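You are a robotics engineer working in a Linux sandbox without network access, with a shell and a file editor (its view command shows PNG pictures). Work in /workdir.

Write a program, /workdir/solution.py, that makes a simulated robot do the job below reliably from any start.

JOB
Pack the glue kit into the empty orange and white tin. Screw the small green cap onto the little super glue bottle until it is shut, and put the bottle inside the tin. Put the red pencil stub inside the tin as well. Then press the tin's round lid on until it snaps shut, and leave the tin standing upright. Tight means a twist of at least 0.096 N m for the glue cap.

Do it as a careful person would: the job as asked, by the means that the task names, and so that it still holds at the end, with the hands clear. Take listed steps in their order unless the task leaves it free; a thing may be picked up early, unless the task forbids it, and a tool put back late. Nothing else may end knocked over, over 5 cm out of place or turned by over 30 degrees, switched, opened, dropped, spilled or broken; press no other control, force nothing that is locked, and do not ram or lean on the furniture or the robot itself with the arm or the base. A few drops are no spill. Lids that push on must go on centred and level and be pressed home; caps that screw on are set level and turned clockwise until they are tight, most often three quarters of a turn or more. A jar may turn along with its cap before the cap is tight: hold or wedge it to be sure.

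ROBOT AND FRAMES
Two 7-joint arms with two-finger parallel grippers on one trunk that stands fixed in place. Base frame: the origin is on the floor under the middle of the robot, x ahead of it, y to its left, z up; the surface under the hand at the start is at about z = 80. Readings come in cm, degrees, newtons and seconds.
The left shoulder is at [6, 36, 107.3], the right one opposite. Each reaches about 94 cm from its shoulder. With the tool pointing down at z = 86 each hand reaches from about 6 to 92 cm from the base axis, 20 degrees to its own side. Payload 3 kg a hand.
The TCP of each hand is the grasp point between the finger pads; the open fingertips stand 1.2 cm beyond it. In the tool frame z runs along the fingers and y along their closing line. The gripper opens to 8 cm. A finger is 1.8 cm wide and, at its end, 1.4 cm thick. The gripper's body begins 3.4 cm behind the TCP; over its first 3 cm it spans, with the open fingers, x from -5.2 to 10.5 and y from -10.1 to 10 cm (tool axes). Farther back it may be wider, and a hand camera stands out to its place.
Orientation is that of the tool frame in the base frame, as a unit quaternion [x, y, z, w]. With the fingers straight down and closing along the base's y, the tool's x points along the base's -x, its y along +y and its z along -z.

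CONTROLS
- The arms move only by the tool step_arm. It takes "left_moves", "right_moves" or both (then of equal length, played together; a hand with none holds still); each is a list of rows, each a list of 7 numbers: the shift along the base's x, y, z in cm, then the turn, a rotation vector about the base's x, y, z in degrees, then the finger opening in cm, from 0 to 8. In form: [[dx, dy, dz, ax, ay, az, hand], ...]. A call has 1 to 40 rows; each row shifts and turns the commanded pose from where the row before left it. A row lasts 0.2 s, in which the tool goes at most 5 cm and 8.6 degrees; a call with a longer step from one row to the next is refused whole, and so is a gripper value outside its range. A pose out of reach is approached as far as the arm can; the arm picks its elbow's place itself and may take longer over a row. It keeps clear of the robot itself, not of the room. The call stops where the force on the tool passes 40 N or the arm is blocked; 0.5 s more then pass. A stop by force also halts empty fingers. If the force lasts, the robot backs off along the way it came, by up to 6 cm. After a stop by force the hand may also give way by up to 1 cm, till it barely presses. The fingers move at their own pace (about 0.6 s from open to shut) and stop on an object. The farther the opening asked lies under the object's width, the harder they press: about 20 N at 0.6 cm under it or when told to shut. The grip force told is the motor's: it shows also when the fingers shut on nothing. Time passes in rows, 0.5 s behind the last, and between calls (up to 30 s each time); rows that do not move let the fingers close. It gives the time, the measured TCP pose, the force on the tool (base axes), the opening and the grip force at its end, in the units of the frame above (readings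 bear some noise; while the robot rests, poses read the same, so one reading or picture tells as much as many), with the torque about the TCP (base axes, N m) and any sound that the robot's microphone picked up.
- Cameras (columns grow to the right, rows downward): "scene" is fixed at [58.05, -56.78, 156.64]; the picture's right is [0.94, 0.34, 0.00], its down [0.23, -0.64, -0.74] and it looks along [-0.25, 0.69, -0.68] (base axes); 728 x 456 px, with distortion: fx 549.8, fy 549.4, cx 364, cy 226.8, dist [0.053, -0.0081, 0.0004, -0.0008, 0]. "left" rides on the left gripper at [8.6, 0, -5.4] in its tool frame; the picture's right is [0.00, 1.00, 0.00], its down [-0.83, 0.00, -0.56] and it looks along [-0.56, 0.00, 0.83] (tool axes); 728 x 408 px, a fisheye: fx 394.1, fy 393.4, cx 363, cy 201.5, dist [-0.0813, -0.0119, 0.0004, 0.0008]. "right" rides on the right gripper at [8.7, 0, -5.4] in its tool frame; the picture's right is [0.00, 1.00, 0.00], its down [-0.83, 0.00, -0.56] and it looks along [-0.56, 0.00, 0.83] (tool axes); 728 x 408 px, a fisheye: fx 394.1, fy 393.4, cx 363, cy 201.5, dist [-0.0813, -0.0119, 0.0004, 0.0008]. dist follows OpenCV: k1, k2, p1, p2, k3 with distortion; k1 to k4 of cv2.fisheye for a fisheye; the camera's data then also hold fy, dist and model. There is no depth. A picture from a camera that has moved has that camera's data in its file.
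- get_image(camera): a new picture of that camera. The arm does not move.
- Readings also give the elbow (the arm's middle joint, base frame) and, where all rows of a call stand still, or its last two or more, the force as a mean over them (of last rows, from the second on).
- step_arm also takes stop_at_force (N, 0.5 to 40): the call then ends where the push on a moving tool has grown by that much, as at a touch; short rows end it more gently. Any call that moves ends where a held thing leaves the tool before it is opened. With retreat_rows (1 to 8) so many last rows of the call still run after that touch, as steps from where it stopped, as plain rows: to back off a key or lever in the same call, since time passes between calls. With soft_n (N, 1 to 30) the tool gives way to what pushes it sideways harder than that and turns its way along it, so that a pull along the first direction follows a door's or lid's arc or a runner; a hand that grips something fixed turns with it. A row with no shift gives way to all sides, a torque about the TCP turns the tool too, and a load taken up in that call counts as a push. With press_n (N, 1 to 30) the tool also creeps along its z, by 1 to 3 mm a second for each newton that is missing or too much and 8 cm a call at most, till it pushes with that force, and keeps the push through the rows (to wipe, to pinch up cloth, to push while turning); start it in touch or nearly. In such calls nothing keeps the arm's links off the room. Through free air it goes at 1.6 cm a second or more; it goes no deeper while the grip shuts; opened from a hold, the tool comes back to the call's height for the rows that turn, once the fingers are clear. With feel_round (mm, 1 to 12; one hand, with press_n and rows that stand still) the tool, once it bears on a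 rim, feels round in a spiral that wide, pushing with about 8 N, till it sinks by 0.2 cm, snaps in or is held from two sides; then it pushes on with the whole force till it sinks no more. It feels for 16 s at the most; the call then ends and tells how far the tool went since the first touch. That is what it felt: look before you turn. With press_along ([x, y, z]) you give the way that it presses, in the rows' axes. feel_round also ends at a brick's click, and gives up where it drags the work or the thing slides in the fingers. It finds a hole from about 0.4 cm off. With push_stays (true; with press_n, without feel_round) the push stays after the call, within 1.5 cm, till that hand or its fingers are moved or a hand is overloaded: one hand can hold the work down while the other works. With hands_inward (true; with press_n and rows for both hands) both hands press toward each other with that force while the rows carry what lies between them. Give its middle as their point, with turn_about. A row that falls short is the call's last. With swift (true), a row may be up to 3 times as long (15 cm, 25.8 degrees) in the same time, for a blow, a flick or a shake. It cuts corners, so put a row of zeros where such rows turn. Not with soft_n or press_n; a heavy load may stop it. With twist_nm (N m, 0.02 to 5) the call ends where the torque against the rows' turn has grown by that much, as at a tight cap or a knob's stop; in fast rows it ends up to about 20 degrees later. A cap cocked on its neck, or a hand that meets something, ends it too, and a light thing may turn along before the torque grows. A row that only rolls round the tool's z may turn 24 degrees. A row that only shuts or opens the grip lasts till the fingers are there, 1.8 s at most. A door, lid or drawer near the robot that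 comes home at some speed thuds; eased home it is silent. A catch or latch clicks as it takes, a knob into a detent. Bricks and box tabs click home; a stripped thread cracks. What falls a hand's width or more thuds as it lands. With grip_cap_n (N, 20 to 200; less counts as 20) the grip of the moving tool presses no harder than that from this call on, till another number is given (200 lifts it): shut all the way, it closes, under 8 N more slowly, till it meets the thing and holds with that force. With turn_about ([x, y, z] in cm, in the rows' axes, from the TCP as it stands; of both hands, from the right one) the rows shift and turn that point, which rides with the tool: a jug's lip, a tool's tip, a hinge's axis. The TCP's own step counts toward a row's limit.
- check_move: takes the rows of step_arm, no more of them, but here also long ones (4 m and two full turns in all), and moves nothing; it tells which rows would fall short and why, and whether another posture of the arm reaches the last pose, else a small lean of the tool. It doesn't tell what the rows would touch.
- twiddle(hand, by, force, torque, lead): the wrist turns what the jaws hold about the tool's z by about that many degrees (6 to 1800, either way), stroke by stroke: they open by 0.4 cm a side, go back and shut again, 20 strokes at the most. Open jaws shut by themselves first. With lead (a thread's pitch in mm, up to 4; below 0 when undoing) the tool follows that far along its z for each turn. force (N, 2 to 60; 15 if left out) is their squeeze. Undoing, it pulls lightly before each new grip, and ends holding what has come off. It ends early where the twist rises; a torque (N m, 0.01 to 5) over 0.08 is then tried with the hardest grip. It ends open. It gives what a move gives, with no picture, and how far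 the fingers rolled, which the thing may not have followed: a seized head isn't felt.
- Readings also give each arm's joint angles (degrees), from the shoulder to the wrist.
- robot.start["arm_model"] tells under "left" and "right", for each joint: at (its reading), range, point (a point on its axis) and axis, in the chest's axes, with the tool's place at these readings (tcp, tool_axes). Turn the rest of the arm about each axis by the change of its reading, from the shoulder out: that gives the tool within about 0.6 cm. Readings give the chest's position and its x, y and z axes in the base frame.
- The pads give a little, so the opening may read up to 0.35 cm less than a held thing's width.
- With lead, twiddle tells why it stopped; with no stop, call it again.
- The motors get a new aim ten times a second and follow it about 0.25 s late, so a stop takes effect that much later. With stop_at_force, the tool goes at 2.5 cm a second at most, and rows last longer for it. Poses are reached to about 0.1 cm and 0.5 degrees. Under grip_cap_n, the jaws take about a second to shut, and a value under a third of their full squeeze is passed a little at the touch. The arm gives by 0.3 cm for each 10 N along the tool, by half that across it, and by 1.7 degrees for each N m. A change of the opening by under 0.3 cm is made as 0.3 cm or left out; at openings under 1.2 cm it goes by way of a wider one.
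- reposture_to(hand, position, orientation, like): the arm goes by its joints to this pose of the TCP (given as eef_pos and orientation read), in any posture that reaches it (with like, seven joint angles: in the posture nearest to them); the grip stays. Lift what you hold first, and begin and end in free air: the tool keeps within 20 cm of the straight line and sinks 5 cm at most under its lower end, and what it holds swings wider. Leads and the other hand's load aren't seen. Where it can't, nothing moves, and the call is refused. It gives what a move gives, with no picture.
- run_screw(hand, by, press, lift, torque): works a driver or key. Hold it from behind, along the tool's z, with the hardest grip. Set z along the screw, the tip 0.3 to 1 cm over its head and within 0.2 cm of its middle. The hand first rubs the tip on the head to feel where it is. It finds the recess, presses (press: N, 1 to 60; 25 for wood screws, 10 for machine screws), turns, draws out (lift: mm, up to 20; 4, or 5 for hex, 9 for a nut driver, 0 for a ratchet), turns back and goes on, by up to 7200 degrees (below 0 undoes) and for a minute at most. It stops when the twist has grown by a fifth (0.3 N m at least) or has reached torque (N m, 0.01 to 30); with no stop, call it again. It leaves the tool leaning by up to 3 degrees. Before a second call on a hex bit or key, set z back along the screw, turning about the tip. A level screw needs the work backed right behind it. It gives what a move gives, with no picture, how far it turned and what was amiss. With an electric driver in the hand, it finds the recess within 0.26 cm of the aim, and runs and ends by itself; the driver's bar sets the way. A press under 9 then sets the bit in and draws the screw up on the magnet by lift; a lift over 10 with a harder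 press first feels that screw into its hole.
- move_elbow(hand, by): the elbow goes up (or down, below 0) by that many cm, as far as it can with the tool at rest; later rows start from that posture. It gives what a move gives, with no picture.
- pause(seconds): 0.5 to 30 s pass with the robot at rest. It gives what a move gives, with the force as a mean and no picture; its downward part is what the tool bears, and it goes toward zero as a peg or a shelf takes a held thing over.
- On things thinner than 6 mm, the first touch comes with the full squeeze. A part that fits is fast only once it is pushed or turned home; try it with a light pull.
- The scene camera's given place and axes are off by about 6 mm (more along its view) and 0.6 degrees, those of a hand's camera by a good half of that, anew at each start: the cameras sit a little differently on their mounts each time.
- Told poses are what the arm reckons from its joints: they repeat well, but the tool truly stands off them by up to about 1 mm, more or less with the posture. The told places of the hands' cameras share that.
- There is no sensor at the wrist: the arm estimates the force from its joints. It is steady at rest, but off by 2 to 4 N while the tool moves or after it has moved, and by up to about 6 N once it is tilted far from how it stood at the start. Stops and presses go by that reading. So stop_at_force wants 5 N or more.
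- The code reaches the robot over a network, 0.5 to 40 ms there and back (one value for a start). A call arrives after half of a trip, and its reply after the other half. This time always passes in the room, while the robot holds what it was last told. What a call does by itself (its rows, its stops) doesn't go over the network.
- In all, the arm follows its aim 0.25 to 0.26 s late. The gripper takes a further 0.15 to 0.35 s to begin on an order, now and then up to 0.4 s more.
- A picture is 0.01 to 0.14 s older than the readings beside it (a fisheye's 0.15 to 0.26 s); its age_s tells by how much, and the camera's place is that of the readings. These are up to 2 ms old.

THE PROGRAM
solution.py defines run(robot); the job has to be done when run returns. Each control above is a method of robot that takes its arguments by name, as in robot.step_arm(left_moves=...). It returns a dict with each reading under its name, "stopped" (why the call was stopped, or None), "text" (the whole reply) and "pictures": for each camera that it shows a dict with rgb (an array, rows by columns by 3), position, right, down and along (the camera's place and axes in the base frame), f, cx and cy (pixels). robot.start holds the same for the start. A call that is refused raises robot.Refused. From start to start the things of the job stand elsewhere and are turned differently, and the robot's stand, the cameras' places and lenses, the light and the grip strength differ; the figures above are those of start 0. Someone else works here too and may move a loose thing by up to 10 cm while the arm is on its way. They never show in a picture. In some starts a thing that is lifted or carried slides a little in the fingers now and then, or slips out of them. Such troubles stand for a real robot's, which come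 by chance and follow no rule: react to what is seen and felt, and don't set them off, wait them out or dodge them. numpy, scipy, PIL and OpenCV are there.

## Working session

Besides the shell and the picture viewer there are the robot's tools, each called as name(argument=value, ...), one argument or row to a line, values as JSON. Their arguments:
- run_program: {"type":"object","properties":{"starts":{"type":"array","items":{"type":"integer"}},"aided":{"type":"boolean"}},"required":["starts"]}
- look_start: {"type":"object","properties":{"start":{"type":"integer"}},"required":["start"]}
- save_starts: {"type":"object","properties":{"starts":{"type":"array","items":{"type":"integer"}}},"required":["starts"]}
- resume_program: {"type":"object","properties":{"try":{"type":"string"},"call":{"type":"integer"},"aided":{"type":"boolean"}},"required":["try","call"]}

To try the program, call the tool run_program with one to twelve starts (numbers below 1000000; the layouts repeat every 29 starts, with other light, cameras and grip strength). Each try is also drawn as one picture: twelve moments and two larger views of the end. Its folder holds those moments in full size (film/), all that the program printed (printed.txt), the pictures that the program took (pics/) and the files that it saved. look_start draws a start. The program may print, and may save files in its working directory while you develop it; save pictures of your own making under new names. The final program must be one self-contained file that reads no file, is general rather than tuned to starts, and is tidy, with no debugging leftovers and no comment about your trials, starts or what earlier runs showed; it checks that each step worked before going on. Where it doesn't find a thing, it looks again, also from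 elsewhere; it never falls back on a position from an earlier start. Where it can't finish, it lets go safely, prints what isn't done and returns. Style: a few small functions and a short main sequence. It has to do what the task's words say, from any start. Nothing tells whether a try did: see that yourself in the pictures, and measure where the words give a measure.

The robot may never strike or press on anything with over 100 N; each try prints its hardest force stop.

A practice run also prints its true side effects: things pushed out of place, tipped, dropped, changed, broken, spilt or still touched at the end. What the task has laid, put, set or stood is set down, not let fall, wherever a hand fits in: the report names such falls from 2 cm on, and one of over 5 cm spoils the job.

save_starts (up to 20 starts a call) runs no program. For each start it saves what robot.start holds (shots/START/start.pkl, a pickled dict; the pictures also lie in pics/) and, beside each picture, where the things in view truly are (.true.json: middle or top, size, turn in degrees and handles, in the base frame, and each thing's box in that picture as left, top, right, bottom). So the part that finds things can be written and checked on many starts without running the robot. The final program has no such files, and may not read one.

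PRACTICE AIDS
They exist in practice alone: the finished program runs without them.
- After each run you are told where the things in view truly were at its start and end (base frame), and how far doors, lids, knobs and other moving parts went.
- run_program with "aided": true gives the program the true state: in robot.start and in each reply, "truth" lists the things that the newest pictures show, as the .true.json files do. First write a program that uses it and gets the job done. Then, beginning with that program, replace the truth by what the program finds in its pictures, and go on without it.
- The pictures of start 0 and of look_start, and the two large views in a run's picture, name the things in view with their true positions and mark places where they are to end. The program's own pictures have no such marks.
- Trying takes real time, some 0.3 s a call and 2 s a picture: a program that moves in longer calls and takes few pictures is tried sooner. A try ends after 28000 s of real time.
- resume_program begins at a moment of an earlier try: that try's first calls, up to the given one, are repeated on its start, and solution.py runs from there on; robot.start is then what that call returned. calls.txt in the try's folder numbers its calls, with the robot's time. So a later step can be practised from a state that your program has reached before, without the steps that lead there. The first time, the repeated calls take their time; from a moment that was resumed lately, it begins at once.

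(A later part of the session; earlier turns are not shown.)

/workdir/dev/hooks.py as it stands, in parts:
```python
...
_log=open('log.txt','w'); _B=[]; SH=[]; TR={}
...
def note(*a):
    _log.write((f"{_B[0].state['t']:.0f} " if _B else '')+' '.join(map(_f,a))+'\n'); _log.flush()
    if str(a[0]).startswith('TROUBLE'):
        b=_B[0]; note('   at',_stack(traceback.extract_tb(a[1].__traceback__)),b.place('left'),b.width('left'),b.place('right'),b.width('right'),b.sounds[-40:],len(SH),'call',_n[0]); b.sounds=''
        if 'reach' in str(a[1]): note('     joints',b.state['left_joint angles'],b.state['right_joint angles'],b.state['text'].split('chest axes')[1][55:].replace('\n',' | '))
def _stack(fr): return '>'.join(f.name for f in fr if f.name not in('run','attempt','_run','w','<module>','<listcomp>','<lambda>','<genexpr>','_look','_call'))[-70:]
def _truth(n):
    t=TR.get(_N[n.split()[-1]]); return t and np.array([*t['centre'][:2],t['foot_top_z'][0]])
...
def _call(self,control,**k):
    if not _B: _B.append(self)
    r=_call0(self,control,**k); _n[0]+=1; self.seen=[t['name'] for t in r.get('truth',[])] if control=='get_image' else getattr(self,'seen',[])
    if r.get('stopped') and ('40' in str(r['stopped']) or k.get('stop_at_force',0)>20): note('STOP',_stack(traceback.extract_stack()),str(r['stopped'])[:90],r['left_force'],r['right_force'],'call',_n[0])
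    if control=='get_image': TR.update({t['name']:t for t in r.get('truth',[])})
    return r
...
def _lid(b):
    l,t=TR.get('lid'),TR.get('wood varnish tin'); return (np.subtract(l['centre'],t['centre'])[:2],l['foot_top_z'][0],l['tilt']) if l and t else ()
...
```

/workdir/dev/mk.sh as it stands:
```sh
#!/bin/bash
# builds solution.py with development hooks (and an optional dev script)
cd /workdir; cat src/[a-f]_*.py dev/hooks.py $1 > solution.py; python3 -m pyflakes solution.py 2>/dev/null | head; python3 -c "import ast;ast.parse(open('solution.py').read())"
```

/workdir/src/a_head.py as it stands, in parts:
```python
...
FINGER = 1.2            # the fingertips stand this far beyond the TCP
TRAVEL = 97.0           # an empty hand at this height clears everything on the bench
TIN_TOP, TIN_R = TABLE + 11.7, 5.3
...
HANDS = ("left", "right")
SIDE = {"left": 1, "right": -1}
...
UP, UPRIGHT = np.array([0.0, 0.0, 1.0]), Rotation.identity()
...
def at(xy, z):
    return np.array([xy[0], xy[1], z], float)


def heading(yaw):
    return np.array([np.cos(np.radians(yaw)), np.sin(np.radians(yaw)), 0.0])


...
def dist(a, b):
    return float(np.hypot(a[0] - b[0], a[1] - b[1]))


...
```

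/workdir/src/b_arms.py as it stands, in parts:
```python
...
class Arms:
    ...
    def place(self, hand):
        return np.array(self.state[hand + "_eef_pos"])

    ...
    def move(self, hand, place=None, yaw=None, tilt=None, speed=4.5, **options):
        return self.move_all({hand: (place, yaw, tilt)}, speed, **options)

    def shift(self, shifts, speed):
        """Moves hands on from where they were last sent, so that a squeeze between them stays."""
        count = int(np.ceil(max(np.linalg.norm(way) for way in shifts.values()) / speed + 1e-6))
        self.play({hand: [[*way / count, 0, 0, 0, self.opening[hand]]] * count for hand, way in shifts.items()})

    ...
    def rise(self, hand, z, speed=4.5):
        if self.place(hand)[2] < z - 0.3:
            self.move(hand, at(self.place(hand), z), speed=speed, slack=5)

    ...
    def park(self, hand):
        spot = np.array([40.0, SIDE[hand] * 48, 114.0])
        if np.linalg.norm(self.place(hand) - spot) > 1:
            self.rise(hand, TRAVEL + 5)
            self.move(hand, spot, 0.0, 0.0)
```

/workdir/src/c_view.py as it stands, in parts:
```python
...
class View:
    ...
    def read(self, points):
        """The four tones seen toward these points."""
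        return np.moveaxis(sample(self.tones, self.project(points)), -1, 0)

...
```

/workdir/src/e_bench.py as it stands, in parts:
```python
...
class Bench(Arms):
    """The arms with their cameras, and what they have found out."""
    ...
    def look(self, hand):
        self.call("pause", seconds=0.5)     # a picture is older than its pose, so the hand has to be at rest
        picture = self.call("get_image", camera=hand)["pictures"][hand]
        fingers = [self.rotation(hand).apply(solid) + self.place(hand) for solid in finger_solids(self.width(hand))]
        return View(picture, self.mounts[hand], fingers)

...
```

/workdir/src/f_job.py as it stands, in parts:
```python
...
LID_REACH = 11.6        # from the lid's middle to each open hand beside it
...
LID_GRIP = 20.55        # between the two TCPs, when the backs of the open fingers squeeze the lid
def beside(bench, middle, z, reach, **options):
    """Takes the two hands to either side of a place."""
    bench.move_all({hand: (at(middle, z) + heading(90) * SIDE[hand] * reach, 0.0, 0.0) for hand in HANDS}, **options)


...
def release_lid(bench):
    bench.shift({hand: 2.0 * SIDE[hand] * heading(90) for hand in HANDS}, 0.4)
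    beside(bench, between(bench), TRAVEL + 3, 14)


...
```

run_program(
  starts=[35,116,72,65,71,16,41],
  aided=true,
)

```text
start 35: the program ran to its end; ended at 190 s after 140 calls; force stops 0; side effects: none; picture: runs/042_start35/film.png
truly, at the start (base frame, cm): super glue bottle middle [49.8, 25.3, 83.9], turned -142.0 degrees; wood varnish tin middle [37.9, 2.4, 85.8], turned 129.0 degrees; pencil stub middle [42.0, -15.0, 80.4], turned -144.0 degrees; sanding block middle [62.5, -17.0, 81.5], turned -82.0 degrees; glue cap middle [52.0, 20.0, 81.4], turned -90.0 degrees; bar clamp screw handle middle [76.4, -7.9, 81.3], turned to 0.0 degrees (shut -432.0, open 4032.0)
truly, at the end (base frame, cm): super glue bottle middle [49.8, 25.3, 83.9], turned -142.0 degrees; wood varnish tin middle [60.5, 9.2, 85.8], turned 132.0 degrees; pencil stub middle [42.0, -15.0, 80.4], turned -144.0 degrees; lid middle [60.5, 9.2, 91.9], turned -90.0 degrees; glue cap middle [52.0, 20.0, 81.4], turned -90.0 degrees; bar clamp screw handle middle [76.4, -7.9, 81.3], turned to 0.0 degrees (shut -432.0, open 4032.0); sanding block middle [62.5, -17.0, 81.5], turned -82.0 degrees; pine spacer block middle [76.5, 35.0, 80.9], turned -10.0 degrees; caliper slider middle [91.3, 5.1, 80.8], slid to 0.0 (shut 0.0, open 15.0); bar clamp clutch lever middle [83.1, -12.9, 81.3], turned to -0.0 degrees (shut 0.0, open 14.0); digital caliper middle [90.4, -1.9, 80.4], turned -89.0 degrees; bar clamp jaw middle [84.6, -14.1, 81.3], slid to 12.25 (shut 3.0, open 32.5); bar clamp pad middle [80.6, -18.6, 81.3], slid to 0.0 (shut -0.3, open 2.8); clamping batten middle [84.5, 35.0, 80.9], turned -84.0 degrees; bar clamp middle [81.9, -10.8, 81.3], turned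 -69.0 degrees; maple test piece middle [64.0, -63.5, 80.9], turned -86.0 degrees
truly, parts that move: bar clamp screw handle turns from -432 (shut) to 4032 (open) degrees: 0 at the start, 0 to 0 on the way, 0 at the end; bar clamp pad slides from -3 (shut) to 28 (open) mm: 0 at the start, 0 to 0 on the way, 0 at the end; bar clamp clutch lever turns from 0 (shut) to 14 (open) degrees: -0 at the start, -0 to -0 on the way, -0 at the end; bar clamp jaw slides from 30 (shut) to 325 (open) mm: 122.5 at the start, 122.5 to 122.5 on the way, 122.5 at the end; caliper slider slides from 0 (shut) to 150 (open) mm: 0 at the start, 0 to 0 on the way, 0 at the end; caliper power button slides from 0 (shut) to 1 (open) mm: -0 at the start, -0 to -0 on the way, -0 at the end; caliper zero button slides from 0 (shut) to 1 (open) mm: -0 at the start, -0 to -0 on the way, -0 at the end

start 116: the program ran to its end; ended at 259 s after 198 calls; force stops 1, the hardest at 42 N; side effects: none; picture: runs/042_start116/film.png
truly, at the start (base frame, cm): super glue bottle middle [59.0, 43.9, 83.9], turned 48.0 degrees; wood varnish tin middle [38.9, -1.5, 85.8], turned 120.0 degrees; pencil stub middle [48.5, 16.2, 80.4], turned -35.0 degrees; sanding block middle [62.5, -7.0, 81.5], turned -82.0 degrees; bar clamp screw handle middle [76.4, 2.1, 81.3], turned to 0.0 degrees (shut -432.0, open 4032.0); bar clamp pad middle [80.6, -8.6, 81.3], slid to 0.0 (shut -0.3, open 2.8); bar clamp clutch lever middle [83.1, -2.9, 81.3], turned to -0.0 degrees (shut 0.0, open 14.0); torn glue card middle [65.6, -24.7, 80.0], turned -15.0 degrees; bar clamp jaw middle [84.6, -4.1, 81.3], slid to 12.25 (shut 3.0, open 32.5); lid middle [48.0, -18.0, 80.2], turned -90.0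 degrees; bar clamp middle [81.9, -0.8, 81.3], turned -68.0 degrees; card shim middle [78.5, -22.5, 80.0], turned -78.0 degrees; glue cap middle [52.0, 30.0, 81.4], turned -90.0 degrees
truly, at the end (base frame, cm): super glue bottle middle [59.0, 43.9, 83.9], turned 48.0 degrees; wood varnish tin middle [64.8, 13.7, 85.8], turned 130.0 degrees; pencil stub middle [48.5, 16.2, 80.4], turned -35.0 degrees; lid middle [64.8, 13.7, 92.1], turned -86.0 degrees; glue cap middle [52.0, 30.0, 81.4], turned -90.0 degrees; sanding block middle [62.5, -7.0, 81.5], turned -82.0 degrees; bar clamp screw handle middle [76.4, 2.1, 81.3], turned to 0.0 degrees (shut -432.0, open 4032.0); bar clamp clutch lever middle [83.1, -2.9, 81.3], turned to -0.0 degrees (shut 0.0, open 14.0); bar clamp pad middle [80.6, -8.6, 81.3], slid to 0.0 (shut -0.3, open 2.8); bar clamp jaw middle [84.6, -4.1, 81.3], slid to 12.25 (shut 3.0, open 32.5); caliper slider middle [91.3, 15.2, 80.8], slid to 0.0 (shut 0.0, open 15.0); digital caliper middle [90.4, 8.1, 80.4], turned -89.0 degrees; pine spacer block middle [76.5, 45.0, 80.9], turned -10.0 degrees; bar clamp middle [81.9, -0.8, 81.3], turned -68.0 degrees; maple test piece middle [64.0, -53.5, 80.9], turned -86.0 degrees; torn glue card middle [65.6, -24.7, 80.0], turned -15.0 degrees
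truly, parts that move: bar clamp screw handle turns from -432 (shut) to 4032 (open) degrees: 0 at the start, 0 to 0 on the way, 0 at the end; bar clamp pad slides from -3 (shut) to 28 (open) mm: 0 at the start, 0 to 0 on the way, 0 at the end; bar clamp clutch lever turns from 0 (shut) to 14 (open) degrees: -0 at the start, -0 to -0 on the way, -0 at the end; bar clamp jaw slides from 30 (shut) to 325 (open) mm: 122.5 at the start, 122.5 to 122.5 on the way, 122.5 at the end; caliper slider slides from 0 (shut) to 150 (open) mm: 0 at the start, 0 to 0 on the way, 0 at the end; caliper zero button slides from 0 (shut) to 1 (open) mm: -0 at the start, -0 to -0 on the way, -0 at the end; caliper power button slides from 0 (shut) to 1 (open) mm: -0 at the start, -0 to -0 on the way, -0 at the end

start 72: the program ran to its end; ended at 176 s after 135 calls; force stops 1, the hardest at 40 N; side effects: none; picture: runs/042_start72/film.png
truly, at the start (base frame, cm): super glue bottle middle [76.2, 32.3, 83.9], turned 170.0 degrees; wood varnish tin middle [41.9, 3.4, 85.8], turned 162.0 degrees; pencil stub middle [48.1, 18.5, 80.4], turned 148.0 degrees; glue cap middle [52.0, 30.0, 81.4], turned -90.0 degrees; sanding block middle [62.5, -7.0, 81.5], turned -82.0 degrees; lid middle [48.0, -18.0, 80.2], turned -90.0 degrees
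truly, at the end (base frame, cm): super glue bottle middle [76.2, 32.3, 83.9], turned 170.0 degrees; wood varnish tin middle [40.0, 11.5, 85.8], turned 163.0 degrees; pencil stub middle [48.1, 18.5, 80.4], turned 148.0 degrees; lid middle [40.0, 11.5, 91.9], turned -89.0 degrees; glue cap middle [52.0, 30.0, 81.4], turned -90.0 degrees; sanding block middle [62.5, -7.0, 81.5], turned -82.0 degrees; bar clamp screw handle middle [76.4, 2.1, 81.3], turned to 0.0 degrees (shut -432.0, open 4032.0)
truly, parts that move: bar clamp screw handle turns from -432 (shut) to 4032 (open) degrees: 0 at the start, 0 to 0 on the way, 0 at the end; bar clamp pad slides from -3 (shut) to 28 (open) mm: 0 at the start, 0 to 0 on the way, 0 at the end; bar clamp clutch lever turns from 0 (shut) to 14 (open) degrees: -0 at the start, -0 to -0 on the way, -0 at the end; bar clamp jaw slides from 30 (shut) to 325 (open) mm: 122.5 at the start, 122.5 to 122.5 on the way, 122.5 at the end

start 65: the program ran to its end; ended at 209 s after 154 calls; force stops 0; side effects: varnish was pushed out of place; picture: runs/042_start65/film.png
truly, at the start (base frame, cm): super glue bottle middle [59.7, 15.3, 83.9], turned 153.0 degrees; wood varnish tin middle [38.4, -13.7, 85.8], turned 63.0 degrees; pencil stub middle [37.4, -30.7, 80.4], turned 114.0 degrees; sanding block middle [62.5, -17.0, 81.5], turned -82.0 degrees; torn glue card middle [65.6, -34.7, 80.0], turned -15.0 degrees; lid middle [48.0, -28.0, 80.2], turned -90.0 degrees; glue cap middle [52.0, 20.0, 81.4], turned -90.0 degrees; card shim middle [78.5, -32.5, 80.0], turned -78.0 degrees; bar clamp pad middle [80.6, -18.6, 81.3], slid to 0.0 (shut -0.3, open 2.8); card shim middle [81.0, -38.5, 80.0], turned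 -110.0 degrees; bar clamp screw handle middle [76.4, -7.9, 81.3], turned to 0.0 degrees (shut -432.0, open 4032.0); bar clamp clutch lever middle [83.1, -12.9, 81.3], turned to -0.0 degrees (shut 0.0, open 14.0); bar clamp jaw middle [84.6, -14.1, 81.3], slid to 12.25 (shut 3.0, open 32.5)
truly, at the end (base frame, cm): super glue bottle middle [59.7, 15.3, 83.9], turned 153.0 degrees; wood varnish tin middle [43.5, 16.2, 85.8], turned 63.0 degrees; pencil stub middle [37.4, -30.7, 80.4], turned 114.0 degrees; lid middle [43.5, 16.2, 91.9], turned -90.0 degrees; glue cap middle [52.0, 20.0, 81.4], turned -90.0 degrees; pine spacer block middle [76.5, 35.0, 80.9], turned -10.0 degrees; sanding block middle [62.5, -17.0, 81.5], turned -82.0 degrees; bar clamp screw handle middle [76.4, -7.9, 81.3], turned to 0.0 degrees (shut -432.0, open 4032.0)
truly, parts that move: bar clamp pad slides from -3 (shut) to 28 (open) mm: 0 at the start, 0 to 0 on the way, 0 at the end; bar clamp screw handle turns from -432 (shut) to 4032 (open) degrees: 0 at the start, 0 to 0 on the way, 0 at the end; bar clamp clutch lever turns from 0 (shut) to 14 (open) degrees: -0 at the start, -0 to -0 on the way, -0 at the end; bar clamp jaw slides from 30 (shut) to 325 (open) mm: 122.5 at the start, 122.5 to 122.5 on the way, 122.5 at the end

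start 71: the program ran to its end; ended at 617 s after 436 calls; force stops 1, the hardest at 41 N; side effects: none; picture: runs/042_start71/film.png
truly, at the start (base frame, cm): super glue bottle middle [52.3, 44.3, 83.9], turned 132.0 degrees; wood varnish tin middle [39.8, -1.3, 85.8], turned -70.0 degrees; pencil stub middle [32.1, 10.6, 80.4], turned 43.0 degrees; sanding block middle [57.5, -7.0, 81.5], turned -82.0 degrees; bar clamp screw handle middle [71.4, 2.1, 81.3], turned to 0.0 degrees (shut -432.0, open 4032.0); lid middle [43.0, -18.0, 80.2], turned -90.0 degrees; glue cap middle [47.0, 30.0, 81.4], turned -90.0 degrees; bar clamp pad middle [75.6, -8.6, 81.3], slid to 0.0 (shut -0.3, open 2.8); bar clamp clutch lever middle [78.1, -2.9, 81.3], turned to -0.0 degrees (shut 0.0, open 14.0); torn glue card middle [60.6, -24.7, 80.0], turned -15.0 degrees; bar clamp jaw middle [79.6, -4.1, 81.3], slid to 12.25 (shut 3.0, open 32.5)
truly, at the end (base frame, cm): super glue bottle middle [52.3, 44.3, 83.9], turned 132.0 degrees; wood varnish tin middle [47.2, 12.5, 85.8], turned -66.0 degrees; pencil stub middle [32.1, 10.6, 80.4], turned 43.0 degrees; lid middle [47.3, 10.5, 91.9], turned -90.0 degrees; glue cap middle [47.0, 30.0, 81.4], turned -90.0 degrees; sanding block middle [57.5, -7.0, 81.5], turned -82.0 degrees; bar clamp screw handle middle [71.4, 2.1, 81.3], turned to 0.0 degrees (shut -432.0, open 4032.0); bar clamp clutch lever middle [78.1, -2.9, 81.3], turned to -0.0 degrees (shut 0.0, open 14.0); maple test piece middle [59.0, -53.5, 80.9], turned -86.0 degrees; bar clamp pad middle [75.6, -8.6, 81.3], slid to 0.0 (shut -0.3, open 2.8); bar clamp jaw middle [79.6, -4.1, 81.3], slid to 12.25 (shut 3.0, open 32.5); caliper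 zero button middle [85.5, 14.7, 81.6], slid to -0.0 (shut 0.0, open 0.1); caliper slider middle [86.3, 15.1, 80.8], slid to 0.0 (shut 0.0, open 15.0); digital caliper middle [85.4, 8.1, 80.4], turned -89.0 degrees; torn glue card middle [60.6, -24.7, 80.0], turned -15.0 degrees; 10 mm straight bit middle [69.0, -59.6, 83.1], turned -90.0 degrees
truly, parts that move: bar clamp screw handle turns from -432 (shut) to 4032 (open) degrees: 0 at the start, 0 to 0 on the way, 0 at the end; bar clamp pad slides from -3 (shut) to 28 (open) mm: 0 at the start, 0 to 0 on the way, 0 at the end; bar clamp clutch lever turns from 0 (shut) to 14 (open) degrees: -0 at the start, -0 to -0 on the way, -0 at the end; bar clamp jaw slides from 30 (shut) to 325 (open) mm: 122.5 at the start, 122.5 to 122.5 on the way, 122.5 at the end; caliper slider slides from 0 (shut) to 150 (open) mm: 0 at the start, 0 to 0 on the way, 0 at the end; caliper zero button slides from 0 (shut) to 1 (open) mm: -0 at the start, -0 to -0 on the way, -0 at the end; caliper power button slides from 0 (shut) to 1 (open) mm: -0 at the start, -0 to -0 on the way, -0 at the end
Beginning lay again because the tin is not where it was.
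Beginning lay again because the tin is not where it was.
Beginning lay again because the tin is not where it was.
Beginning lay again because the tin is not where it was.

start 16: the program ran to its end; ended at 523 s after 350 calls; force stops 1, the hardest at 40 N; side effects: none; picture: runs/042_start16/film.png
truly, at the start (base frame, cm): super glue bottle middle [72.2, 34.9, 83.9], turned -65.0 degrees; wood varnish tin middle [46.8, 19.1, 85.8], turned -57.0 degrees; pencil stub middle [40.7, 4.9, 80.4], turned -51.0 degrees; glue cap middle [52.0, 30.0, 81.4], turned -90.0 degrees; sanding block middle [62.5, -7.0, 81.5], turned -82.0 degrees; pine spacer block middle [76.5, 45.0, 80.9], turned -10.0 degrees
truly, at the end (base frame, cm): super glue bottle middle [72.2, 34.9, 83.9], turned -65.0 degrees; wood varnish tin middle [46.8, 19.1, 85.8], turned -57.0 degrees; pencil stub middle [40.7, 4.9, 80.4], turned -51.0 degrees; glue cap middle [52.0, 30.0, 81.4], turned -90.0 degrees; maple test piece middle [64.0, -53.5, 80.9], turned -86.0 degrees
truly, parts that move: bar clamp screw handle turns from -432 (shut) to 4032 (open) degrees: 0 at the start, 0 to 0 on the way, 0 at the end; bar clamp pad slides from -3 (shut) to 28 (open) mm: 0 at the start, 0 to 0 on the way, 0 at the end; bar clamp clutch lever turns from 0 (shut) to 14 (open) degrees: -0 at the start, -0 to -0 on the way, -0 at the end; bar clamp jaw slides from 30 (shut) to 325 (open) mm: 122.5 at the start, 122.5 to 122.5 on the way, 122.5 at the end; caliper slider slides from 0 (shut) to 150 (open) mm: 0 at the start, 0 to 0 on the way, 0 at the end
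Beginning lay again because the tin is not where it was.
Beginning lay again because the tin is not where it was.
Beginning lay again because the tin is not where it was.
Beginning lay again because the tin is not where it was.
Beginning lay again because the tin is not where it was.
ERROR

start 41: the program ran to its end; ended at 228 s after 168 calls; force stops 0; side effects: none; picture: runs/042_start41/film.png
truly, at the start (base frame, cm): super glue bottle middle [39.8, 7.1, 83.9], turned 53.0 degrees; wood varnish tin middle [48.6, -2.2, 85.8], turned -84.0 degrees; pencil stub middle [41.0, -12.8, 80.4], turned -153.0 degrees; glue cap middle [52.0, 20.0, 81.4], turned -90.0 degrees; sanding block middle [62.5, -17.0, 81.5], turned -82.0 degrees; lid middle [48.0, -28.0, 80.2], turned -90.0 degrees; torn glue card middle [65.6, -34.7, 80.0], turned -15.0 degrees
truly, at the end (base frame, cm): super glue bottle middle [39.8, 7.1, 83.9], turned 53.0 degrees; wood varnish tin middle [49.1, -0.5, 85.8], turned -78.0 degrees; pencil stub middle [41.0, -12.8, 80.4], turned -153.0 degrees; lid middle [49.1, -0.5, 91.9], turned -86.0 degrees; glue cap middle [52.0, 20.0, 81.4], turned -90.0 degrees; sanding block middle [62.5, -17.0, 81.5], turned -82.0 degrees; bar clamp screw handle middle [76.4, -7.9, 81.3], turned to 0.0 degrees (shut -432.0, open 4032.0); bar clamp clutch lever middle [83.1, -12.9, 81.3], turned to -0.0 degrees (shut 0.0, open 14.0); bar clamp pad middle [80.6, -18.6, 81.3], slid to 0.0 (shut -0.3, open 2.8); bar clamp jaw middle [84.6, -14.1, 81.3], slid to 12.25 (shut 3.0, open 32.5); maple test piece middle [64.0, -63.5, 80.9], turned -86.0 degrees; torn glue card middle [65.6, -34.7, 80.0], turned -15.0 degrees
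truly, parts that move: bar clamp screw handle turns from -432 (shut) to 4032 (open) degrees: 0 at the start, 0 to 0 on the way, 0 at the end; bar clamp pad slides from -3 (shut) to 28 (open) mm: 0 at the start, 0 to 0 on the way, 0 at the end; bar clamp clutch lever turns from 0 (shut) to 14 (open) degrees: -0 at the start, -0 to -0 on the way, -0 at the end; bar clamp jaw slides from 30 (shut) to 325 (open) mm: 122.5 at the start, 122.5 to 122.5 on the way, 122.5 at the end; caliper slider slides from 0 (shut) to 150 (open) mm: 0 at the start, 0 to 0 on the way, 0 at the end
```

resume_program(
  try="041_start16",
  call=409,
  aided=true,
)

```text
start 16: the program ran to its end; ended at 596 s after 18 calls; force stops 1, the hardest at 43 N; side effects: none; picture: runs/043_start16/film.png
truly, at the start (base frame, cm): super glue bottle middle [72.2, 34.9, 83.9], turned -65.0 degrees; wood varnish tin middle [46.8, 19.1, 85.8], turned -57.0 degrees; pencil stub middle [40.7, 4.9, 80.4], turned -51.0 degrees; glue cap middle [52.0, 30.0, 81.4], turned -90.0 degrees; sanding block middle [62.5, -7.0, 81.5], turned -82.0 degrees; pine spacer block middle [76.5, 45.0, 80.9], turned -10.0 degrees
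truly, at the end (base frame, cm): wood varnish tin middle [48.7, 22.0, 85.8], turned -59.0 degrees; lid middle [48.7, 22.0, 92.1], turned -90.0 degrees; sanding block middle [62.5, -7.0, 81.5], turned -82.0 degrees; bar clamp screw handle middle [76.4, 2.1, 81.3], turned to 0.0 degrees (shut -432.0, open 4032.0); pine spacer block middle [76.5, 45.0, 80.9], turned -10.0 degrees; maple test piece middle [64.0, -53.5, 80.9], turned -86.0 degrees
truly, parts that move: bar clamp screw handle turns from -432 (shut) to 4032 (open) degrees: 0 at the start, 0 to 0 on the way, 0 at the end; bar clamp pad slides from -3 (shut) to 28 (open) mm: 0 at the start, 0 to 0 on the way, 0 at the end; bar clamp clutch lever turns from 0 (shut) to 14 (open) degrees: -0 at the start, -0 to -0 on the way, -0 at the end; bar clamp jaw slides from 30 (shut) to 325 (open) mm: 122.5 at the start, 122.5 to 122.5 on the way, 122.5 at the end; caliper slider slides from 0 (shut) to 150 (open) mm: 0 at the start, 0 to 0 on the way, 0 at the end
```

```bash
cd /workdir; cat runs/043_start16/log.txt | cut -c1-260; for s in 35 116 72 65 41; do echo "== $s"; grep -E "lid offset|true|ramp from|after|TROUBLE" runs/042_start$s/log.txt | cut -c1-130;  grep -E "  ramp" runs/042_start$s/log.txt | tail -4 | cut -c1-130; done
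```

```text
579 ramp from [48.49, 22.45, 93.84] [-0.3, 0.2, 0.6] [-114.3, 7.5, 131.3, 146.5, -8.9, 38.8, 24.1]
580    ramp 0.50 [48.51, 22.45, 93.44] [-1.2, 0.3, 3.6]  
581    ramp 0.80 [48.53, 22.43, 93.43] [-3.8, 1.4, 11.4]  
582    ramp 1.00 [48.55, 22.43, 93.42] [-3.2, 1.5, 16.2]  
584    ramp 1.10 [48.58, 22.42, 93.43] [-4.0, 1.8, 19.1]  
585    ramp 1.20 [48.6, 22.41, 93.43] [-4.9, 2.1, 21.8]  
586    ramp 1.30 [48.63, 22.4, 93.41] [-5.8, 2.5, 24.5]  
587    ramp 1.40 [48.64, 22.39, 93.4] [-4.3, 2.3, 26.6]  
588    ramp 1.50 [48.66, 22.38, 93.4] [-5.0, 2.7, 29.1]  
589    ramp 1.60 [48.68, 22.37, 93.39] [-5.9, 3.1, 31.9]  
590    ramp 1.70 [48.69, 22.37, 93.41] [-5.2, 2.7, 31.8]  
591    ramp 1.80 [48.73, 22.35, 93.4] [-7.1, 3.8, 37.5]  
592    ramp 1.90 [48.74, 22.34, 93.4] [-4.9, 3.0, 36.6]  
594    ramp 2.00 [48.76, 22.32, 93.39] [-5.6, 3.3, 39.2]  
594    ramp 2.10 [48.89, 22.23, 93.46] [-1.6, 3.2, 8.7]  stopped in row 2 (left hand): the force on the tool passed its limit at 43 N (the readings are from after the stop); the commanded pose is now the measured one
596 after [0.0, 0.0] 91.90 0 {'super glue bottle': [49.5, 21.4, 84.3], 'wood varnish tin': [48.7, 22.0, 85.8], 'pencil stub': [47.5, 22.3, 80.8], 'lid': [48.7, 22.0, 92.1], 'glue cap': [49.5, 21.4, 8
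596 end
== 35
178    true [0.0, 0.0] 91.90 0
178 lid offset [-0.06, -0.08, 0.0]
182 ramp from [60.58, 9.33, 93.86] [3.1, 0.7, -0.6] [4.6, 20.5, 22.7, 113.5, -10.4, 47.9, 32.4]
190 after [0.0, 0.0] 91.80 0 {'super glue bottle': [49.8, 25.3, 83.9], 'wood varnish tin': [60.5, 9.2, 85.8], 'pencil stub': [42.0
185    ramp 0.80 [60.65, 9.34, 93.45] [-2.3, 0.0, 10.4]  
186    ramp 1.00 [60.66, 9.35, 93.44] [-1.8, -1.1, 13.8]  
187    ramp 1.10 [60.69, 9.28, 93.45] [-2.2, 0.6, 16.0]  
188    ramp 1.20 [60.66, 9.31, 93.35] [-3.7, 0.2, 16.4] heard: snap 
== 116
176    true [0.0, 0.0] 91.90 0
176 lid offset [-0.49, 0.03, 0.0]
198    true [0.0, 0.0] 91.90 0
198 lid offset [-0.49, 0.06, 0.0]
220    true [0.0, 0.0] 91.90 0
220 lid offset [-0.5, 0.04, 0.0]
231 ramp from [58.29, 14.04, 93.8] [0.7, 0.9, -1.0] [6.6, 13.6, 16.5, 122.5, -5.2, 44.6, 21.9]
257    ramp 3.10 [58.65, 13.87, 92.89] [-3.1, 0.3, 6.8]  stopped in row 2 (left hand): the force on the tool passed its limit at 4
259 after [0.0, 0.0] 91.90 0 {'super glue bottle': [59.0, 43.9, 83.9], 'wood varnish tin': [64.8, 13.7, 85.8], 'pencil stub': [48.
254    ramp 2.80 [58.54, 13.86, 92.86] [-5.0, 1.5, 36.0]  
255    ramp 2.90 [58.53, 13.86, 92.83] [-4.5, 0.6, 37.6]  
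256    ramp 3.00 [58.56, 13.86, 92.82] [-5.3, 1.0, 39.3]  
257    ramp 3.10 [58.65, 13.87, 92.89] [-3.1, 0.3, 6.8]  stopped in row 2 (left hand): the force on the tool passed its limit at 4
== 72
163    true [0.0, 0.0] 91.90 0
163 lid offset [-0.07, 0.08, 0.0]
168 ramp from [39.89, 11.56, 93.82] [-0.6, 1.0, 2.4] [32.4, 16.8, 22.9, 118.8, -9.4, 46.0, 61.1]
176 after [0.0, 0.0] 91.80 0 {'super glue bottle': [76.2, 32.3, 83.9], 'wood varnish tin': [40.0, 11.5, 85.8], 'pencil stub': [48.
170    ramp 0.80 [39.9, 11.59, 93.45] [-0.4, -1.9, 7.4]  
172    ramp 1.00 [39.9, 11.6, 93.44] [-0.9, -2.7, 11.1]  
173    ramp 1.10 [39.91, 11.62, 93.42] [-1.2, -3.3, 13.1]  
174    ramp 1.20 [39.91, 11.59, 93.36] [-1.7, -4.3, 14.5] heard: snap 
== 65
179    true [0.2, -0.2] 91.90 0
179 lid offset [0.04, -0.18, 0.0]
198    true [0.0, 0.0] 91.90 0
198 lid offset [-0.03, 0.11, 0.0]
202 ramp from [43.58, 16.31, 93.88] [-0.8, -0.8, 1.3] [32.8, 26.6, 23.8, 104.7, -13.2, 51.1, 62.6]
209 after [0.0, 0.0] 91.80 0 {'super glue bottle': [59.7, 15.3, 83.9], 'wood varnish tin': [43.5, 16.2, 85.8], 'pencil stub': [37.
204    ramp 0.80 [43.61, 16.34, 93.42] [-1.1, -0.8, 7.7]  
205    ramp 1.00 [43.62, 16.37, 93.41] [-0.3, -2.2, 11.3]  
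206    ramp 1.10 [43.63, 16.36, 93.4] [-1.2, -1.2, 13.1]  
208    ramp 1.20 [43.65, 16.35, 93.31] [-2.3, -3.8, 14.8] heard: snap 
== 41
167    true [0.3, -0.1] 91.90 0
167 lid offset [0.38, 0.06, 0.0]
189    true [0.0, 0.0] 91.90 0
189 lid offset [-0.02, 0.25, 0.0]
208    true [0.0, 0.0] 91.90 0
208 lid offset [-0.06, 0.22, 0.0]
220 ramp from [47.95, 2.63, 93.82] [1.2, 0.2, 0.6] [20.2, 9.1, 18.5, 128.9, -4.5, 42.8, -33.8]
228 after [0.0, 0.0] 91.80 0 {'super glue bottle': [39.8, 7.1, 83.9], 'wood varnish tin': [49.1, -0.5, 85.8], 'pencil stub': [41.0
222    ramp 0.80 [48.0, 2.63, 93.34] [-1.9, 1.1, 8.5]  
223    ramp 1.00 [48.0, 2.62, 93.31] [-1.5, 1.8, 12.6]  
224    ramp 1.10 [48.01, 2.61, 93.31] [-1.4, 1.6, 12.5]  
226    ramp 1.20 [48.01, 2.58, 93.29] [-4.0, 2.7, 15.7] heard: snap 
```

```bash
cd /workdir && for s in 16 71; do echo "== $s"; grep -v -E "touch|ramp" runs/042_start$s/log.txt | cut -c1-170 | head -28; done
```

```text
== 16
15 survey 6 call 15 lid [48, -19] 0.8
30 calib right [0.33, -0.23, -0.54, 0.09, 0.03, -0.14] err [0.1, 0.03, 0.0]
51 survey 15 call 41 tin [47, 18] 0.7; cap [52, 30] 0.4; bottle [72, 34] 0.5; pencil [40, 5] 0.5; lid [48, -18] 0.4
70 survey 21 call 56 tin [47, 19] 0.3; lid [48, -18] 0.4
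84 calib right [0.34, -0.24, -0.51, 0.11, 0.01, -0.05] err [0.09, 0.04, 0.0]
143 TROUBLE the tin is not where it was
143    at lay>lay_lid>sight [48.1, -4.0, 99.9] 8.01 [48.05, -32.04, 99.88] 8.01  30 call 100
172 survey 38 call 124 tin [47, 18] 0.7; lid [48, -18] 0.4
189 calib right [0.35, -0.21, -0.55, 0.06, 0.04, -0.24] err [0.06, 0.04, 0.0]
250 TROUBLE the tin is not where it was
250    at lay>lay_lid>sight [48.08, -3.95, 99.99] 8.01 [48.13, -31.91, 99.89] 8.01  47 call 168
286 survey 57 call 197 tin [47, 18] 0.7; lid [48, -18] 0.5
301 calib right [0.34, -0.19, -0.59, 0.02, -0.01, -0.25] err [0.03, 0.05, 0.0]
360 TROUBLE the tin is not where it was
360    at lay>lay_lid>sight [48.19, -3.73, 99.93] 8.01 [48.15, -31.78, 99.97] 8.01  66 call 241
395 survey 76 call 270 tin [28, 21] 18.5; lid [48, -18] 0.8
405 TROUBLE the tin is not where it was
405    at lay>lay_lid>make_room>move_tin>aim>sight [39.98, 48.0, 113.97] 8.01 [25.96, 16.89, 97.67] 4.00  77 call 275
440 survey 87 call 302 tin [47, 19] 0.3; lid [48, -18] 0.8
455 calib right [0.34, -0.22, -0.56, 0.06, -0.0, -0.09] err [0.07, 0.03, 0.0]
516 TROUBLE the tin is not where it was
516    at lay>lay_lid>sight [47.99, -3.53, 99.92] 8.01 [47.98, -31.62, 100.0] 8.01  96 call 346
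523 ERROR
('dev_run',_run)(robot); note('end')
         ~~~~~~~~~~~~~~~~~~~~~~~~~~~~~^^^^^^^
  File "solution.py", line 1333, in dev_run
    hand = max(HANDS, key=lambda hand: bench.spare_reach(hand, bench.where["laid lid"]))
  File "solution.py", line 1333, in <lambda>
== 71
14 survey 6 call 15 lid [44, -18] 0.7
28 calib right [0.04, -0.45, -0.8, -0.03, 0.03, -0.18] err [0.08, -0.03, 0.0]
50 survey 15 call 41 tin [40, -2] 0.7; cap [47, 30] 0.4; bottle [52, 43] 1.1; pencil [32, 10] 1.1; lid [43, -18] 0.4
50 D [34.0] None
66 survey 21 call 56 tin [40, -2] 0.7; lid [43, -18] 0.4
80 TROUBLE the tin is not where it was
80    at lay>lay_lid>make_room>move_tin>aim>sight [43.9, -4.08, 93.73] 4.00 [40.0, -47.95, 114.03] 7.99  23 call 66
107 survey 31 call 88 tin [47, -6] 0.6; lid [43, -18] 0.4
125 take left tin 0.34 30.50 call 100
134 tin moved [47.2, 12.8, 80.0] [47.05, 11.89, 80.0] err [-0.15, -0.81, 0.0]
149 calib right [0.06, -0.44, -0.83, -0.03, 0.03, -0.07] err [0.08, -0.05, 0.0]
206 TROUBLE the tin is not where it was
206    at lay>lay_lid>sight [42.93, -4.04, 100.02] 7.99 [42.82, -32.1, 99.88] 7.99  43 call 152
243 survey 53 call 181 tin [48, 12] 0.8; lid [43, -19] 0.7
258 calib right [0.03, -0.43, -0.84, -0.05, 0.0, -0.09] err [0.05, -0.0, 0.0]
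318 TROUBLE the tin is not where it was
318    at lay>lay_lid>sight [42.9, -4.09, 99.97] 7.99 [42.83, -32.16, 99.97] 7.99  62 call 225
352 survey 72 call 254 tin [48, 12] 0.8; lid [43, -19] 1.1
367 calib right [0.06, -0.43, -0.84, -0.05, 0.07, -0.28] err [0.03, -0.07, 0.0]
427 TROUBLE the tin is not where it was
427    at lay>lay_lid>sight [42.92, -4.22, 99.97] 7.99 [42.9, -32.22, 100.06] 7.99  81 call 298
461 survey 91 call 327 tin [48, 12] 0.8; lid [43, -20] 1.4
477 calib right [0.02, -0.38, -0.96, -0.12, -0.04, -0.21] err [0.05, -0.07, 0.0]
524 lid over [-0.06, -0.01, -1.12] [-0.78, -0.5, 0.0]
542    true [-0.6, -0.4] 91.70 0
542 lid offset [0.06, 0.64, 0.0]
562    true [-0.8, -1.0] 91.70 0
562 lid offset [-0.97, -1.18, 0.0]
```

```bash
cd /workdir && grep -E "lid|true|STOP|TROUBLE|touch" runs/037_start41/log.txt | sed -n '/lid over/,$p' | cut -c1-150 | head -14; echo; grep -E "lid over" -A3 runs/039_start41/log.txt runs/039_start9[46]/log.txt | cut -c1-150; awk '$2>470 && $2<530' runs/041_start16/calls.txt | tr '\n' ';'; grep -l "does not snap" runs/0[2-4]*/log.txt runs/0[2-4]*/printed.txt; ls runs/041_start16/pics | grep png | sed -n '45,75p' | tr '\n' ' '
```

```text
374 lid over [0.0, 0.01, -1.2] [0.1, 0.03, 0.0]
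392    true [0.0, 0.0] 91.90 0
392 lid offset [-0.1, 0.07, 0.0]
407 STOP _run_module_as_main>_run_code>shut_tin>press_lid>move>move_all>play stopped in row 33 (right hand): the force on the tool changed by as much 
407 TROUBLE the lid does not snap shut
407    at shut_tin>press_lid [40.04, 48.01, 114.01] 7.97 [57.93, -0.38, 96.84] 0.00  57 call 297
426 survey 61 call 310 laid lid [58, 0] 0.1
442    true [0.0, 0.1] 91.90 0
442 lid offset [-0.15, 0.02, 0.0]
454 TROUBLE the lid does not snap shut
454    at shut_tin>press_lid [40.03, 47.96, 113.97] 7.97 [57.95, -0.32, 95.65] 0.00  63 call 322
472 survey 67 call 335 laid lid [58, 0] 0.1
487    true [0.0, 0.0] 91.90 0
487 lid offset [-0.1, 0.1, 0.0]

runs/039_start41/log.txt:383 lid over [0.09, -0.07, -1.19] [0.21, -0.04, 0.0]
runs/039_start41/log.txt-400    true [-0.1, -0.1] 91.90 0
runs/039_start41/log.txt-400 lid offset [-0.11, -0.04, 0.0]
runs/039_start41/log.txt-411 TROUBLE a place is out of reach
--
runs/039_start94/log.txt:380 lid over [0.25, -0.12, -1.2] [0.02, -0.09, 0.0]
runs/039_start94/log.txt-398    true [-0.3, 0.1] 91.90 0
runs/039_start94/log.txt-398 lid offset [-0.29, 0.07, 0.0]
runs/039_start94/log.txt-420    true [0.0, 0.0] 91.90 0
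--
runs/039_start96/log.txt:394 lid over [-0.12, 0.03, -1.18] [0.14, -0.01, 0.0]
runs/039_start96/log.txt-415    true [0.0, 0.0] 91.90 0
runs/039_start96/log.txt-415 lid offset [-0.09, 0.09, 0.0]
runs/039_start96/log.txt-425 STOP _run_module_as_main>_run_code>shut_tin>press_lid>move>move_all>play stopped in row 31 (left hand): the force on the 
344 472.0 s step_arm;345 473.6 s step_arm;346 478.8 s step_arm;347 479.8 s pause;348 479.8 s get_image;349 480.8 s step_arm;350 483.7 s step_arm;351 486.5 s step_arm;352 487.2 s step_arm;353 489.3 s step_arm;354 491.8 s step_arm;355 497.9 s step_arm;356 499.0 s pause;357 499.0 s get_image;358 500.0 s pause;359 500.0 s get_image;360 501.3 s step_arm;361 502.4 s step_arm;362 504.1 s step_arm;363 505.8 s step_arm;364 506.5 s step_arm;365 509.6 s step_arm;366 512.5 s step_arm;367 513.2 s step_arm;368 514.2 s pause;369 514.2 s get_image;370 517.2 s step_arm;371 517.9 s step_arm;372 518.9 s pause;373 518.9 s get_image;374 522.3 s step_arm;375 528.0 s step_arm;376 529.5 s step_arm;runs/035_start7/log.txt
runs/037_start41/log.txt
runs/039_start119/log.txt
runs/037_start41/printed.txt
runs/041_start16/printed.txt
244_left.png 248_left.png 253_left.png 263_left.png 268_left.png 271_left.png 277_left.png 284_left.png 289_left.png 297_left.png 301_left.png 303_right.png 307_left.png 309_right.png 312_left.png 314_right.png 320_right.png 326_right.png 336_right.png 343_right.png 347_left.png 349_right.png 352_left.png 354_right.png 358_left.png 360_right.png 364_right.png 367_right.png 370_right.png 376_right.png 379_right.png 
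```

```bash
cd /workdir && cat > dev/snap2.py <<'E'

def show(bench,tag,hand='left'):
    bench.look(hand); note(tag,*_lid(bench),TR['lid']['centre'],TR['wood varnish tin']['centre'],bench.sounds)
def dev_run(robot):
    bench=Bench(robot); bench.opening['left']=0
    bench.rise('left',TRAVEL+2); show(bench,'start'); _log.write(str(TR['lid'])+'\n'+str(TR['wood varnish tin'])+'\n')
    c=_truth('lid')
    for off in ((0,0),(3,0),(0,3),(-3,0),(0,-3)):
        p=c+[*off,0]
        bench.move('left',at(p,TIN_TOP+FINGER+1.2),0.0,0.0,speed=2)
        bench.move('left',at(p,TIN_TOP+FINGER-1.5),speed=0.1,slack=5,stop_at_force=25)
        z=bench.place('left')[2]
        bench.rise('left',TRAVEL+2); show(bench,f'pressed {off} {z}')
        if 'snap' in bench.sounds: return
    c=_truth('lid'); bench.opening={h:8.0 for h in HANDS}
    bench.rise('left',105); bench.move('left',at(c,105)+14*heading(90),0.0)
    bench.move('right',at(c,105)-14*heading(90),0.0)
    beside(bench,c,91.85+FINGER,LID_REACH,speed=1); beside(bench,c,91.85+FINGER,LID_REACH,speed=1)
    inward = (dist(bench.place("left"), bench.place("right")) - LID_GRIP) / 2
    bench.shift({hand: -SIDE[hand] * inward * heading(90) for hand in HANDS}, 0.17)
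    note('squeezed',bench.state['left_force'],bench.state['right_force'],bench.place('left'))
    bench.shift({hand: 1.5*UP for hand in HANDS},0.3); show(bench,'lifted','right')
    bench.shift({hand: -1.45*UP for hand in HANDS},0.3); show(bench,'lowered','right')
    release_lid(bench); show(bench,'released','right')
    bench.park('right'); bench.opening['left']=0; c=_truth('lid')
    bench.move('left',at(c,TRAVEL+2)); bench.move('left',at(c,TIN_TOP+FINGER+1.2),0.0,0.0,speed=2)
    bench.move('left',at(c,TIN_TOP+FINGER-1.5),speed=0.1,slack=5,stop_at_force=25)
    bench.rise('left',TRAVEL+2); show(bench,'pressed again')
E
dev/mk.sh dev/snap2.py
```

```text
(no output)
```

resume_program(
  try="041_start16",
  call=409,
  aided=true,
)

```text
start 16: the program ran to its end; ended at 653 s after 52 calls; force stops 0; side effects: none; picture: runs/044_start16/film.png
truly, at the start (base frame, cm): super glue bottle middle [72.2, 34.9, 83.9], turned -65.0 degrees; wood varnish tin middle [46.8, 19.1, 85.8], turned -57.0 degrees; pencil stub middle [40.7, 4.9, 80.4], turned -51.0 degrees; glue cap middle [52.0, 30.0, 81.4], turned -90.0 degrees; sanding block middle [62.5, -7.0, 81.5], turned -82.0 degrees; pine spacer block middle [76.5, 45.0, 80.9], turned -10.0 degrees
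truly, at the end (base frame, cm): wood varnish tin middle [48.6, 22.4, 85.8], turned -60.0 degrees; lid middle [48.6, 22.3, 92.1], turned -91.0 degrees; sanding block middle [62.5, -7.0, 81.5], turned -82.0 degrees; bar clamp screw handle middle [76.4, 2.1, 81.3], turned to 0.0 degrees (shut -432.0, open 4032.0); pine spacer block middle [76.5, 45.0, 80.9], turned -10.0 degrees; maple test piece middle [64.0, -53.5, 80.9], turned -86.0 degrees
truly, parts that move: bar clamp screw handle turns from -432 (shut) to 4032 (open) degrees: 0 at the start, 0 to 0 on the way, 0 at the end; bar clamp clutch lever turns from 0 (shut) to 14 (open) degrees: -0 at the start, -0 to -0 on the way, -0 at the end; caliper slider slides from 0 (shut) to 150 (open) mm: 0 at the start, 0 to 0 on the way, 0 at the end; bar clamp jaw slides from 30 (shut) to 325 (open) mm: 122.5 at the start, 122.5 to 122.5 on the way, 122.5 at the end; bar clamp pad slides from -3 (shut) to 28 (open) mm: 0 at the start, 0 to 0 on the way, 0 at the end
```

```bash
cd /workdir; cat runs/044_start16/log.txt | cut -c1-420
```

```text
580 start [0.0, -0.1] 91.90 0 [48.5, 22.4, 92.1] [48.5, 22.5, 85.8] 
{'name': 'lid', 'centre': [48.5, 22.4, 92.1], 'size': [10.5, 10.5, 0.4], 'yaw': -90.0, 'tilt': 0, 'foot_top_z': [91.9, 92.2]}
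{'name': 'wood varnish tin', 'centre': [48.5, 22.5, 85.8], 'size': [10.6, 10.6, 11.7], 'yaw': -59.0, 'tilt': 0, 'foot_top_z': [80.0, 91.7]}
585 STOP _run_module_as_main>_run_code>dev_run>move>move_all>play stopped in row 18 (left hand): the force on the tool changed by as much as was asked; the  [-0.8, 1.4, 3.6] [0.1, -0.7, 0.0] call 5
587 pressed (0, 0) 93.44 [0.0, 0.0] 91.90 0 [48.5, 22.4, 92.1] [48.5, 22.4, 85.8] 
592 STOP _run_module_as_main>_run_code>dev_run>move>move_all>play stopped in row 17 (left hand): the force on the tool changed by as much as was asked; the  [-0.4, 0.6, 3.2] [1.3, -0.6, -0.1] call 10
594 pressed (3, 0) 93.44 [-0.1, 0.0] 91.90 0 [48.5, 22.4, 92.1] [48.6, 22.4, 85.8] 
600 STOP _run_module_as_main>_run_code>dev_run>move>move_all>play stopped in row 16 (left hand): the force on the tool changed by as much as was asked; the  [0.1, 1.2, 2.0] [0.0, -0.5, -1.7] call 15
601 pressed (0, 3) 93.46 [-0.1, -0.1] 91.90 0 [48.5, 22.3, 92.1] [48.6, 22.4, 85.8] 
606 STOP _run_module_as_main>_run_code>dev_run>move>move_all>play stopped in row 16 (left hand): the force on the tool changed by as much as was asked; the  [-1.8, 0.1, 3.2] [-0.5, -1.0, 0.3] call 20
608 pressed (-3, 0) 93.46 [0.0, -0.1] 91.90 0 [48.6, 22.3, 92.1] [48.6, 22.4, 85.8] 
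614 STOP _run_module_as_main>_run_code>dev_run>move>move_all>play stopped in row 17 (left hand): the force on the tool changed by as much as was asked; the  [-0.4, 0.8, 1.6] [-0.3, -0.4, 0.5] call 25
616 pressed (0, -3) 93.43 [0.0, 0.0] 91.90 0 [48.6, 22.3, 92.1] [48.6, 22.3, 85.8] 
631 squeezed [-3.2, 9.8, 1.0] [-1.0, -7.6, 1.5] [48.59, 32.88, 92.99]
634 lifted [0.0, -0.1] 93.20 1 [48.7, 22.3, 93.5] [48.7, 22.4, 87.3] 
636 lowered [0.0, -0.1] 91.90 1 [48.7, 22.3, 92.1] [48.7, 22.4, 85.9] 
640 released [-0.1, 0.0] 91.90 0 [48.5, 22.4, 92.1] [48.6, 22.4, 85.8] 
651 STOP _run_module_as_main>_run_code>dev_run>move>move_all>play stopped in row 17 (left hand): the force on the tool changed by as much as was asked; the  [-1.5, 1.1, 2.4] [0.5, -1.8, 0.1] call 49
653 pressed again [0.0, -0.1] 91.90 0 [48.6, 22.3, 92.1] [48.6, 22.4, 85.8] 
653 end
```

```bash
cd /workdir && python3 - <<'E'
s=open('dev/hooks.py').read()
s=s.replace("    if control=='get_image': TR.update","    if 'heard' in r['text']: note('HEARD',[l for l in r['text'].splitlines() if 'heard' in l][0],_stack(traceback.extract_stack()),'call',_n[0])\n    if control=='get_image': TR.update")
open('dev/hooks.py','w').write(s)
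E
cat > dev/snap3.py <<'E'

def show(bench,tag,hand='left'):
    bench.look(hand); note(tag,*_lid(bench),TR['lid']['centre'],TR['wood varnish tin']['centre'],bench.sounds,bench.place('left'),bench.place('right'),bench.state['left_force'],bench.state['right_force'])
def dev_run(robot):
    bench=Bench(robot); _log.write(robot.start['text']+'\n')
    show(bench,'start')
    bench.shift({hand: 0.7*UP for hand in HANDS},0.25); show(bench,'up')
    bench.shift({hand: -0.35*UP for hand in HANDS},0.25); show(bench,'down')
    for k in range(5):
        bench.shift({hand: -0.1*UP for hand in HANDS},0.25); show(bench,'down')
    release_lid(bench); show(bench,'released')
    bench.park('right'); bench.opening['left']=0; c=_truth('lid')
    bench.move('left',at(c,TRAVEL+2)); bench.move('left',at(c,TIN_TOP+FINGER+1.2),0.0,0.0,speed=2)
    bench.move('left',at(c,TIN_TOP+FINGER-1.5),speed=0.1,slack=5,stop_at_force=25)
    bench.rise('left',TRAVEL+2); show(bench,'pressed')
E
dev/mk.sh dev/snap3.py
```

```text
(no output)
```

resume_program(
  try="041_start16",
  call=361,
  aided=true,
)

```text
start 16: the program ran to its end; ended at 535 s after 35 calls; force stops 0; side effects: none; picture: runs/045_start16/film.png
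truly, at the start (base frame, cm): super glue bottle middle [72.2, 34.9, 83.9], turned -65.0 degrees; wood varnish tin middle [46.8, 19.1, 85.8], turned -57.0 degrees; pencil stub middle [40.7, 4.9, 80.4], turned -51.0 degrees; glue cap middle [52.0, 30.0, 81.4], turned -90.0 degrees; sanding block middle [62.5, -7.0, 81.5], turned -82.0 degrees; pine spacer block middle [76.5, 45.0, 80.9], turned -10.0 degrees
truly, at the end (base frame, cm): wood varnish tin middle [48.4, 22.4, 85.8], turned -59.0 degrees; lid middle [48.4, 22.4, 91.9], turned -90.0 degrees; sanding block middle [62.5, -7.0, 81.5], turned -82.0 degrees; bar clamp screw handle middle [76.4, 2.1, 81.3], turned to 0.0 degrees (shut -432.0, open 4032.0); pine spacer block middle [76.5, 45.0, 80.9], turned -10.0 degrees; maple test piece middle [64.0, -53.5, 80.9], turned -86.0 degrees
truly, parts that move: bar clamp screw handle turns from -432 (shut) to 4032 (open) degrees: 0 at the start, 0 to 0 on the way, 0 at the end; bar clamp pad slides from -3 (shut) to 28 (open) mm: 0 at the start, 0 to 0 on the way, 0 at the end; bar clamp clutch lever turns from 0 (shut) to 14 (open) degrees: -0 at the start, -0 to -0 on the way, -0 at the end; bar clamp jaw slides from 30 (shut) to 325 (open) mm: 122.5 at the start, 122.5 to 122.5 on the way, 122.5 at the end; caliper slider slides from 0 (shut) to 150 (open) mm: 0 at the start, 0 to 0 on the way, 0 at the end
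```

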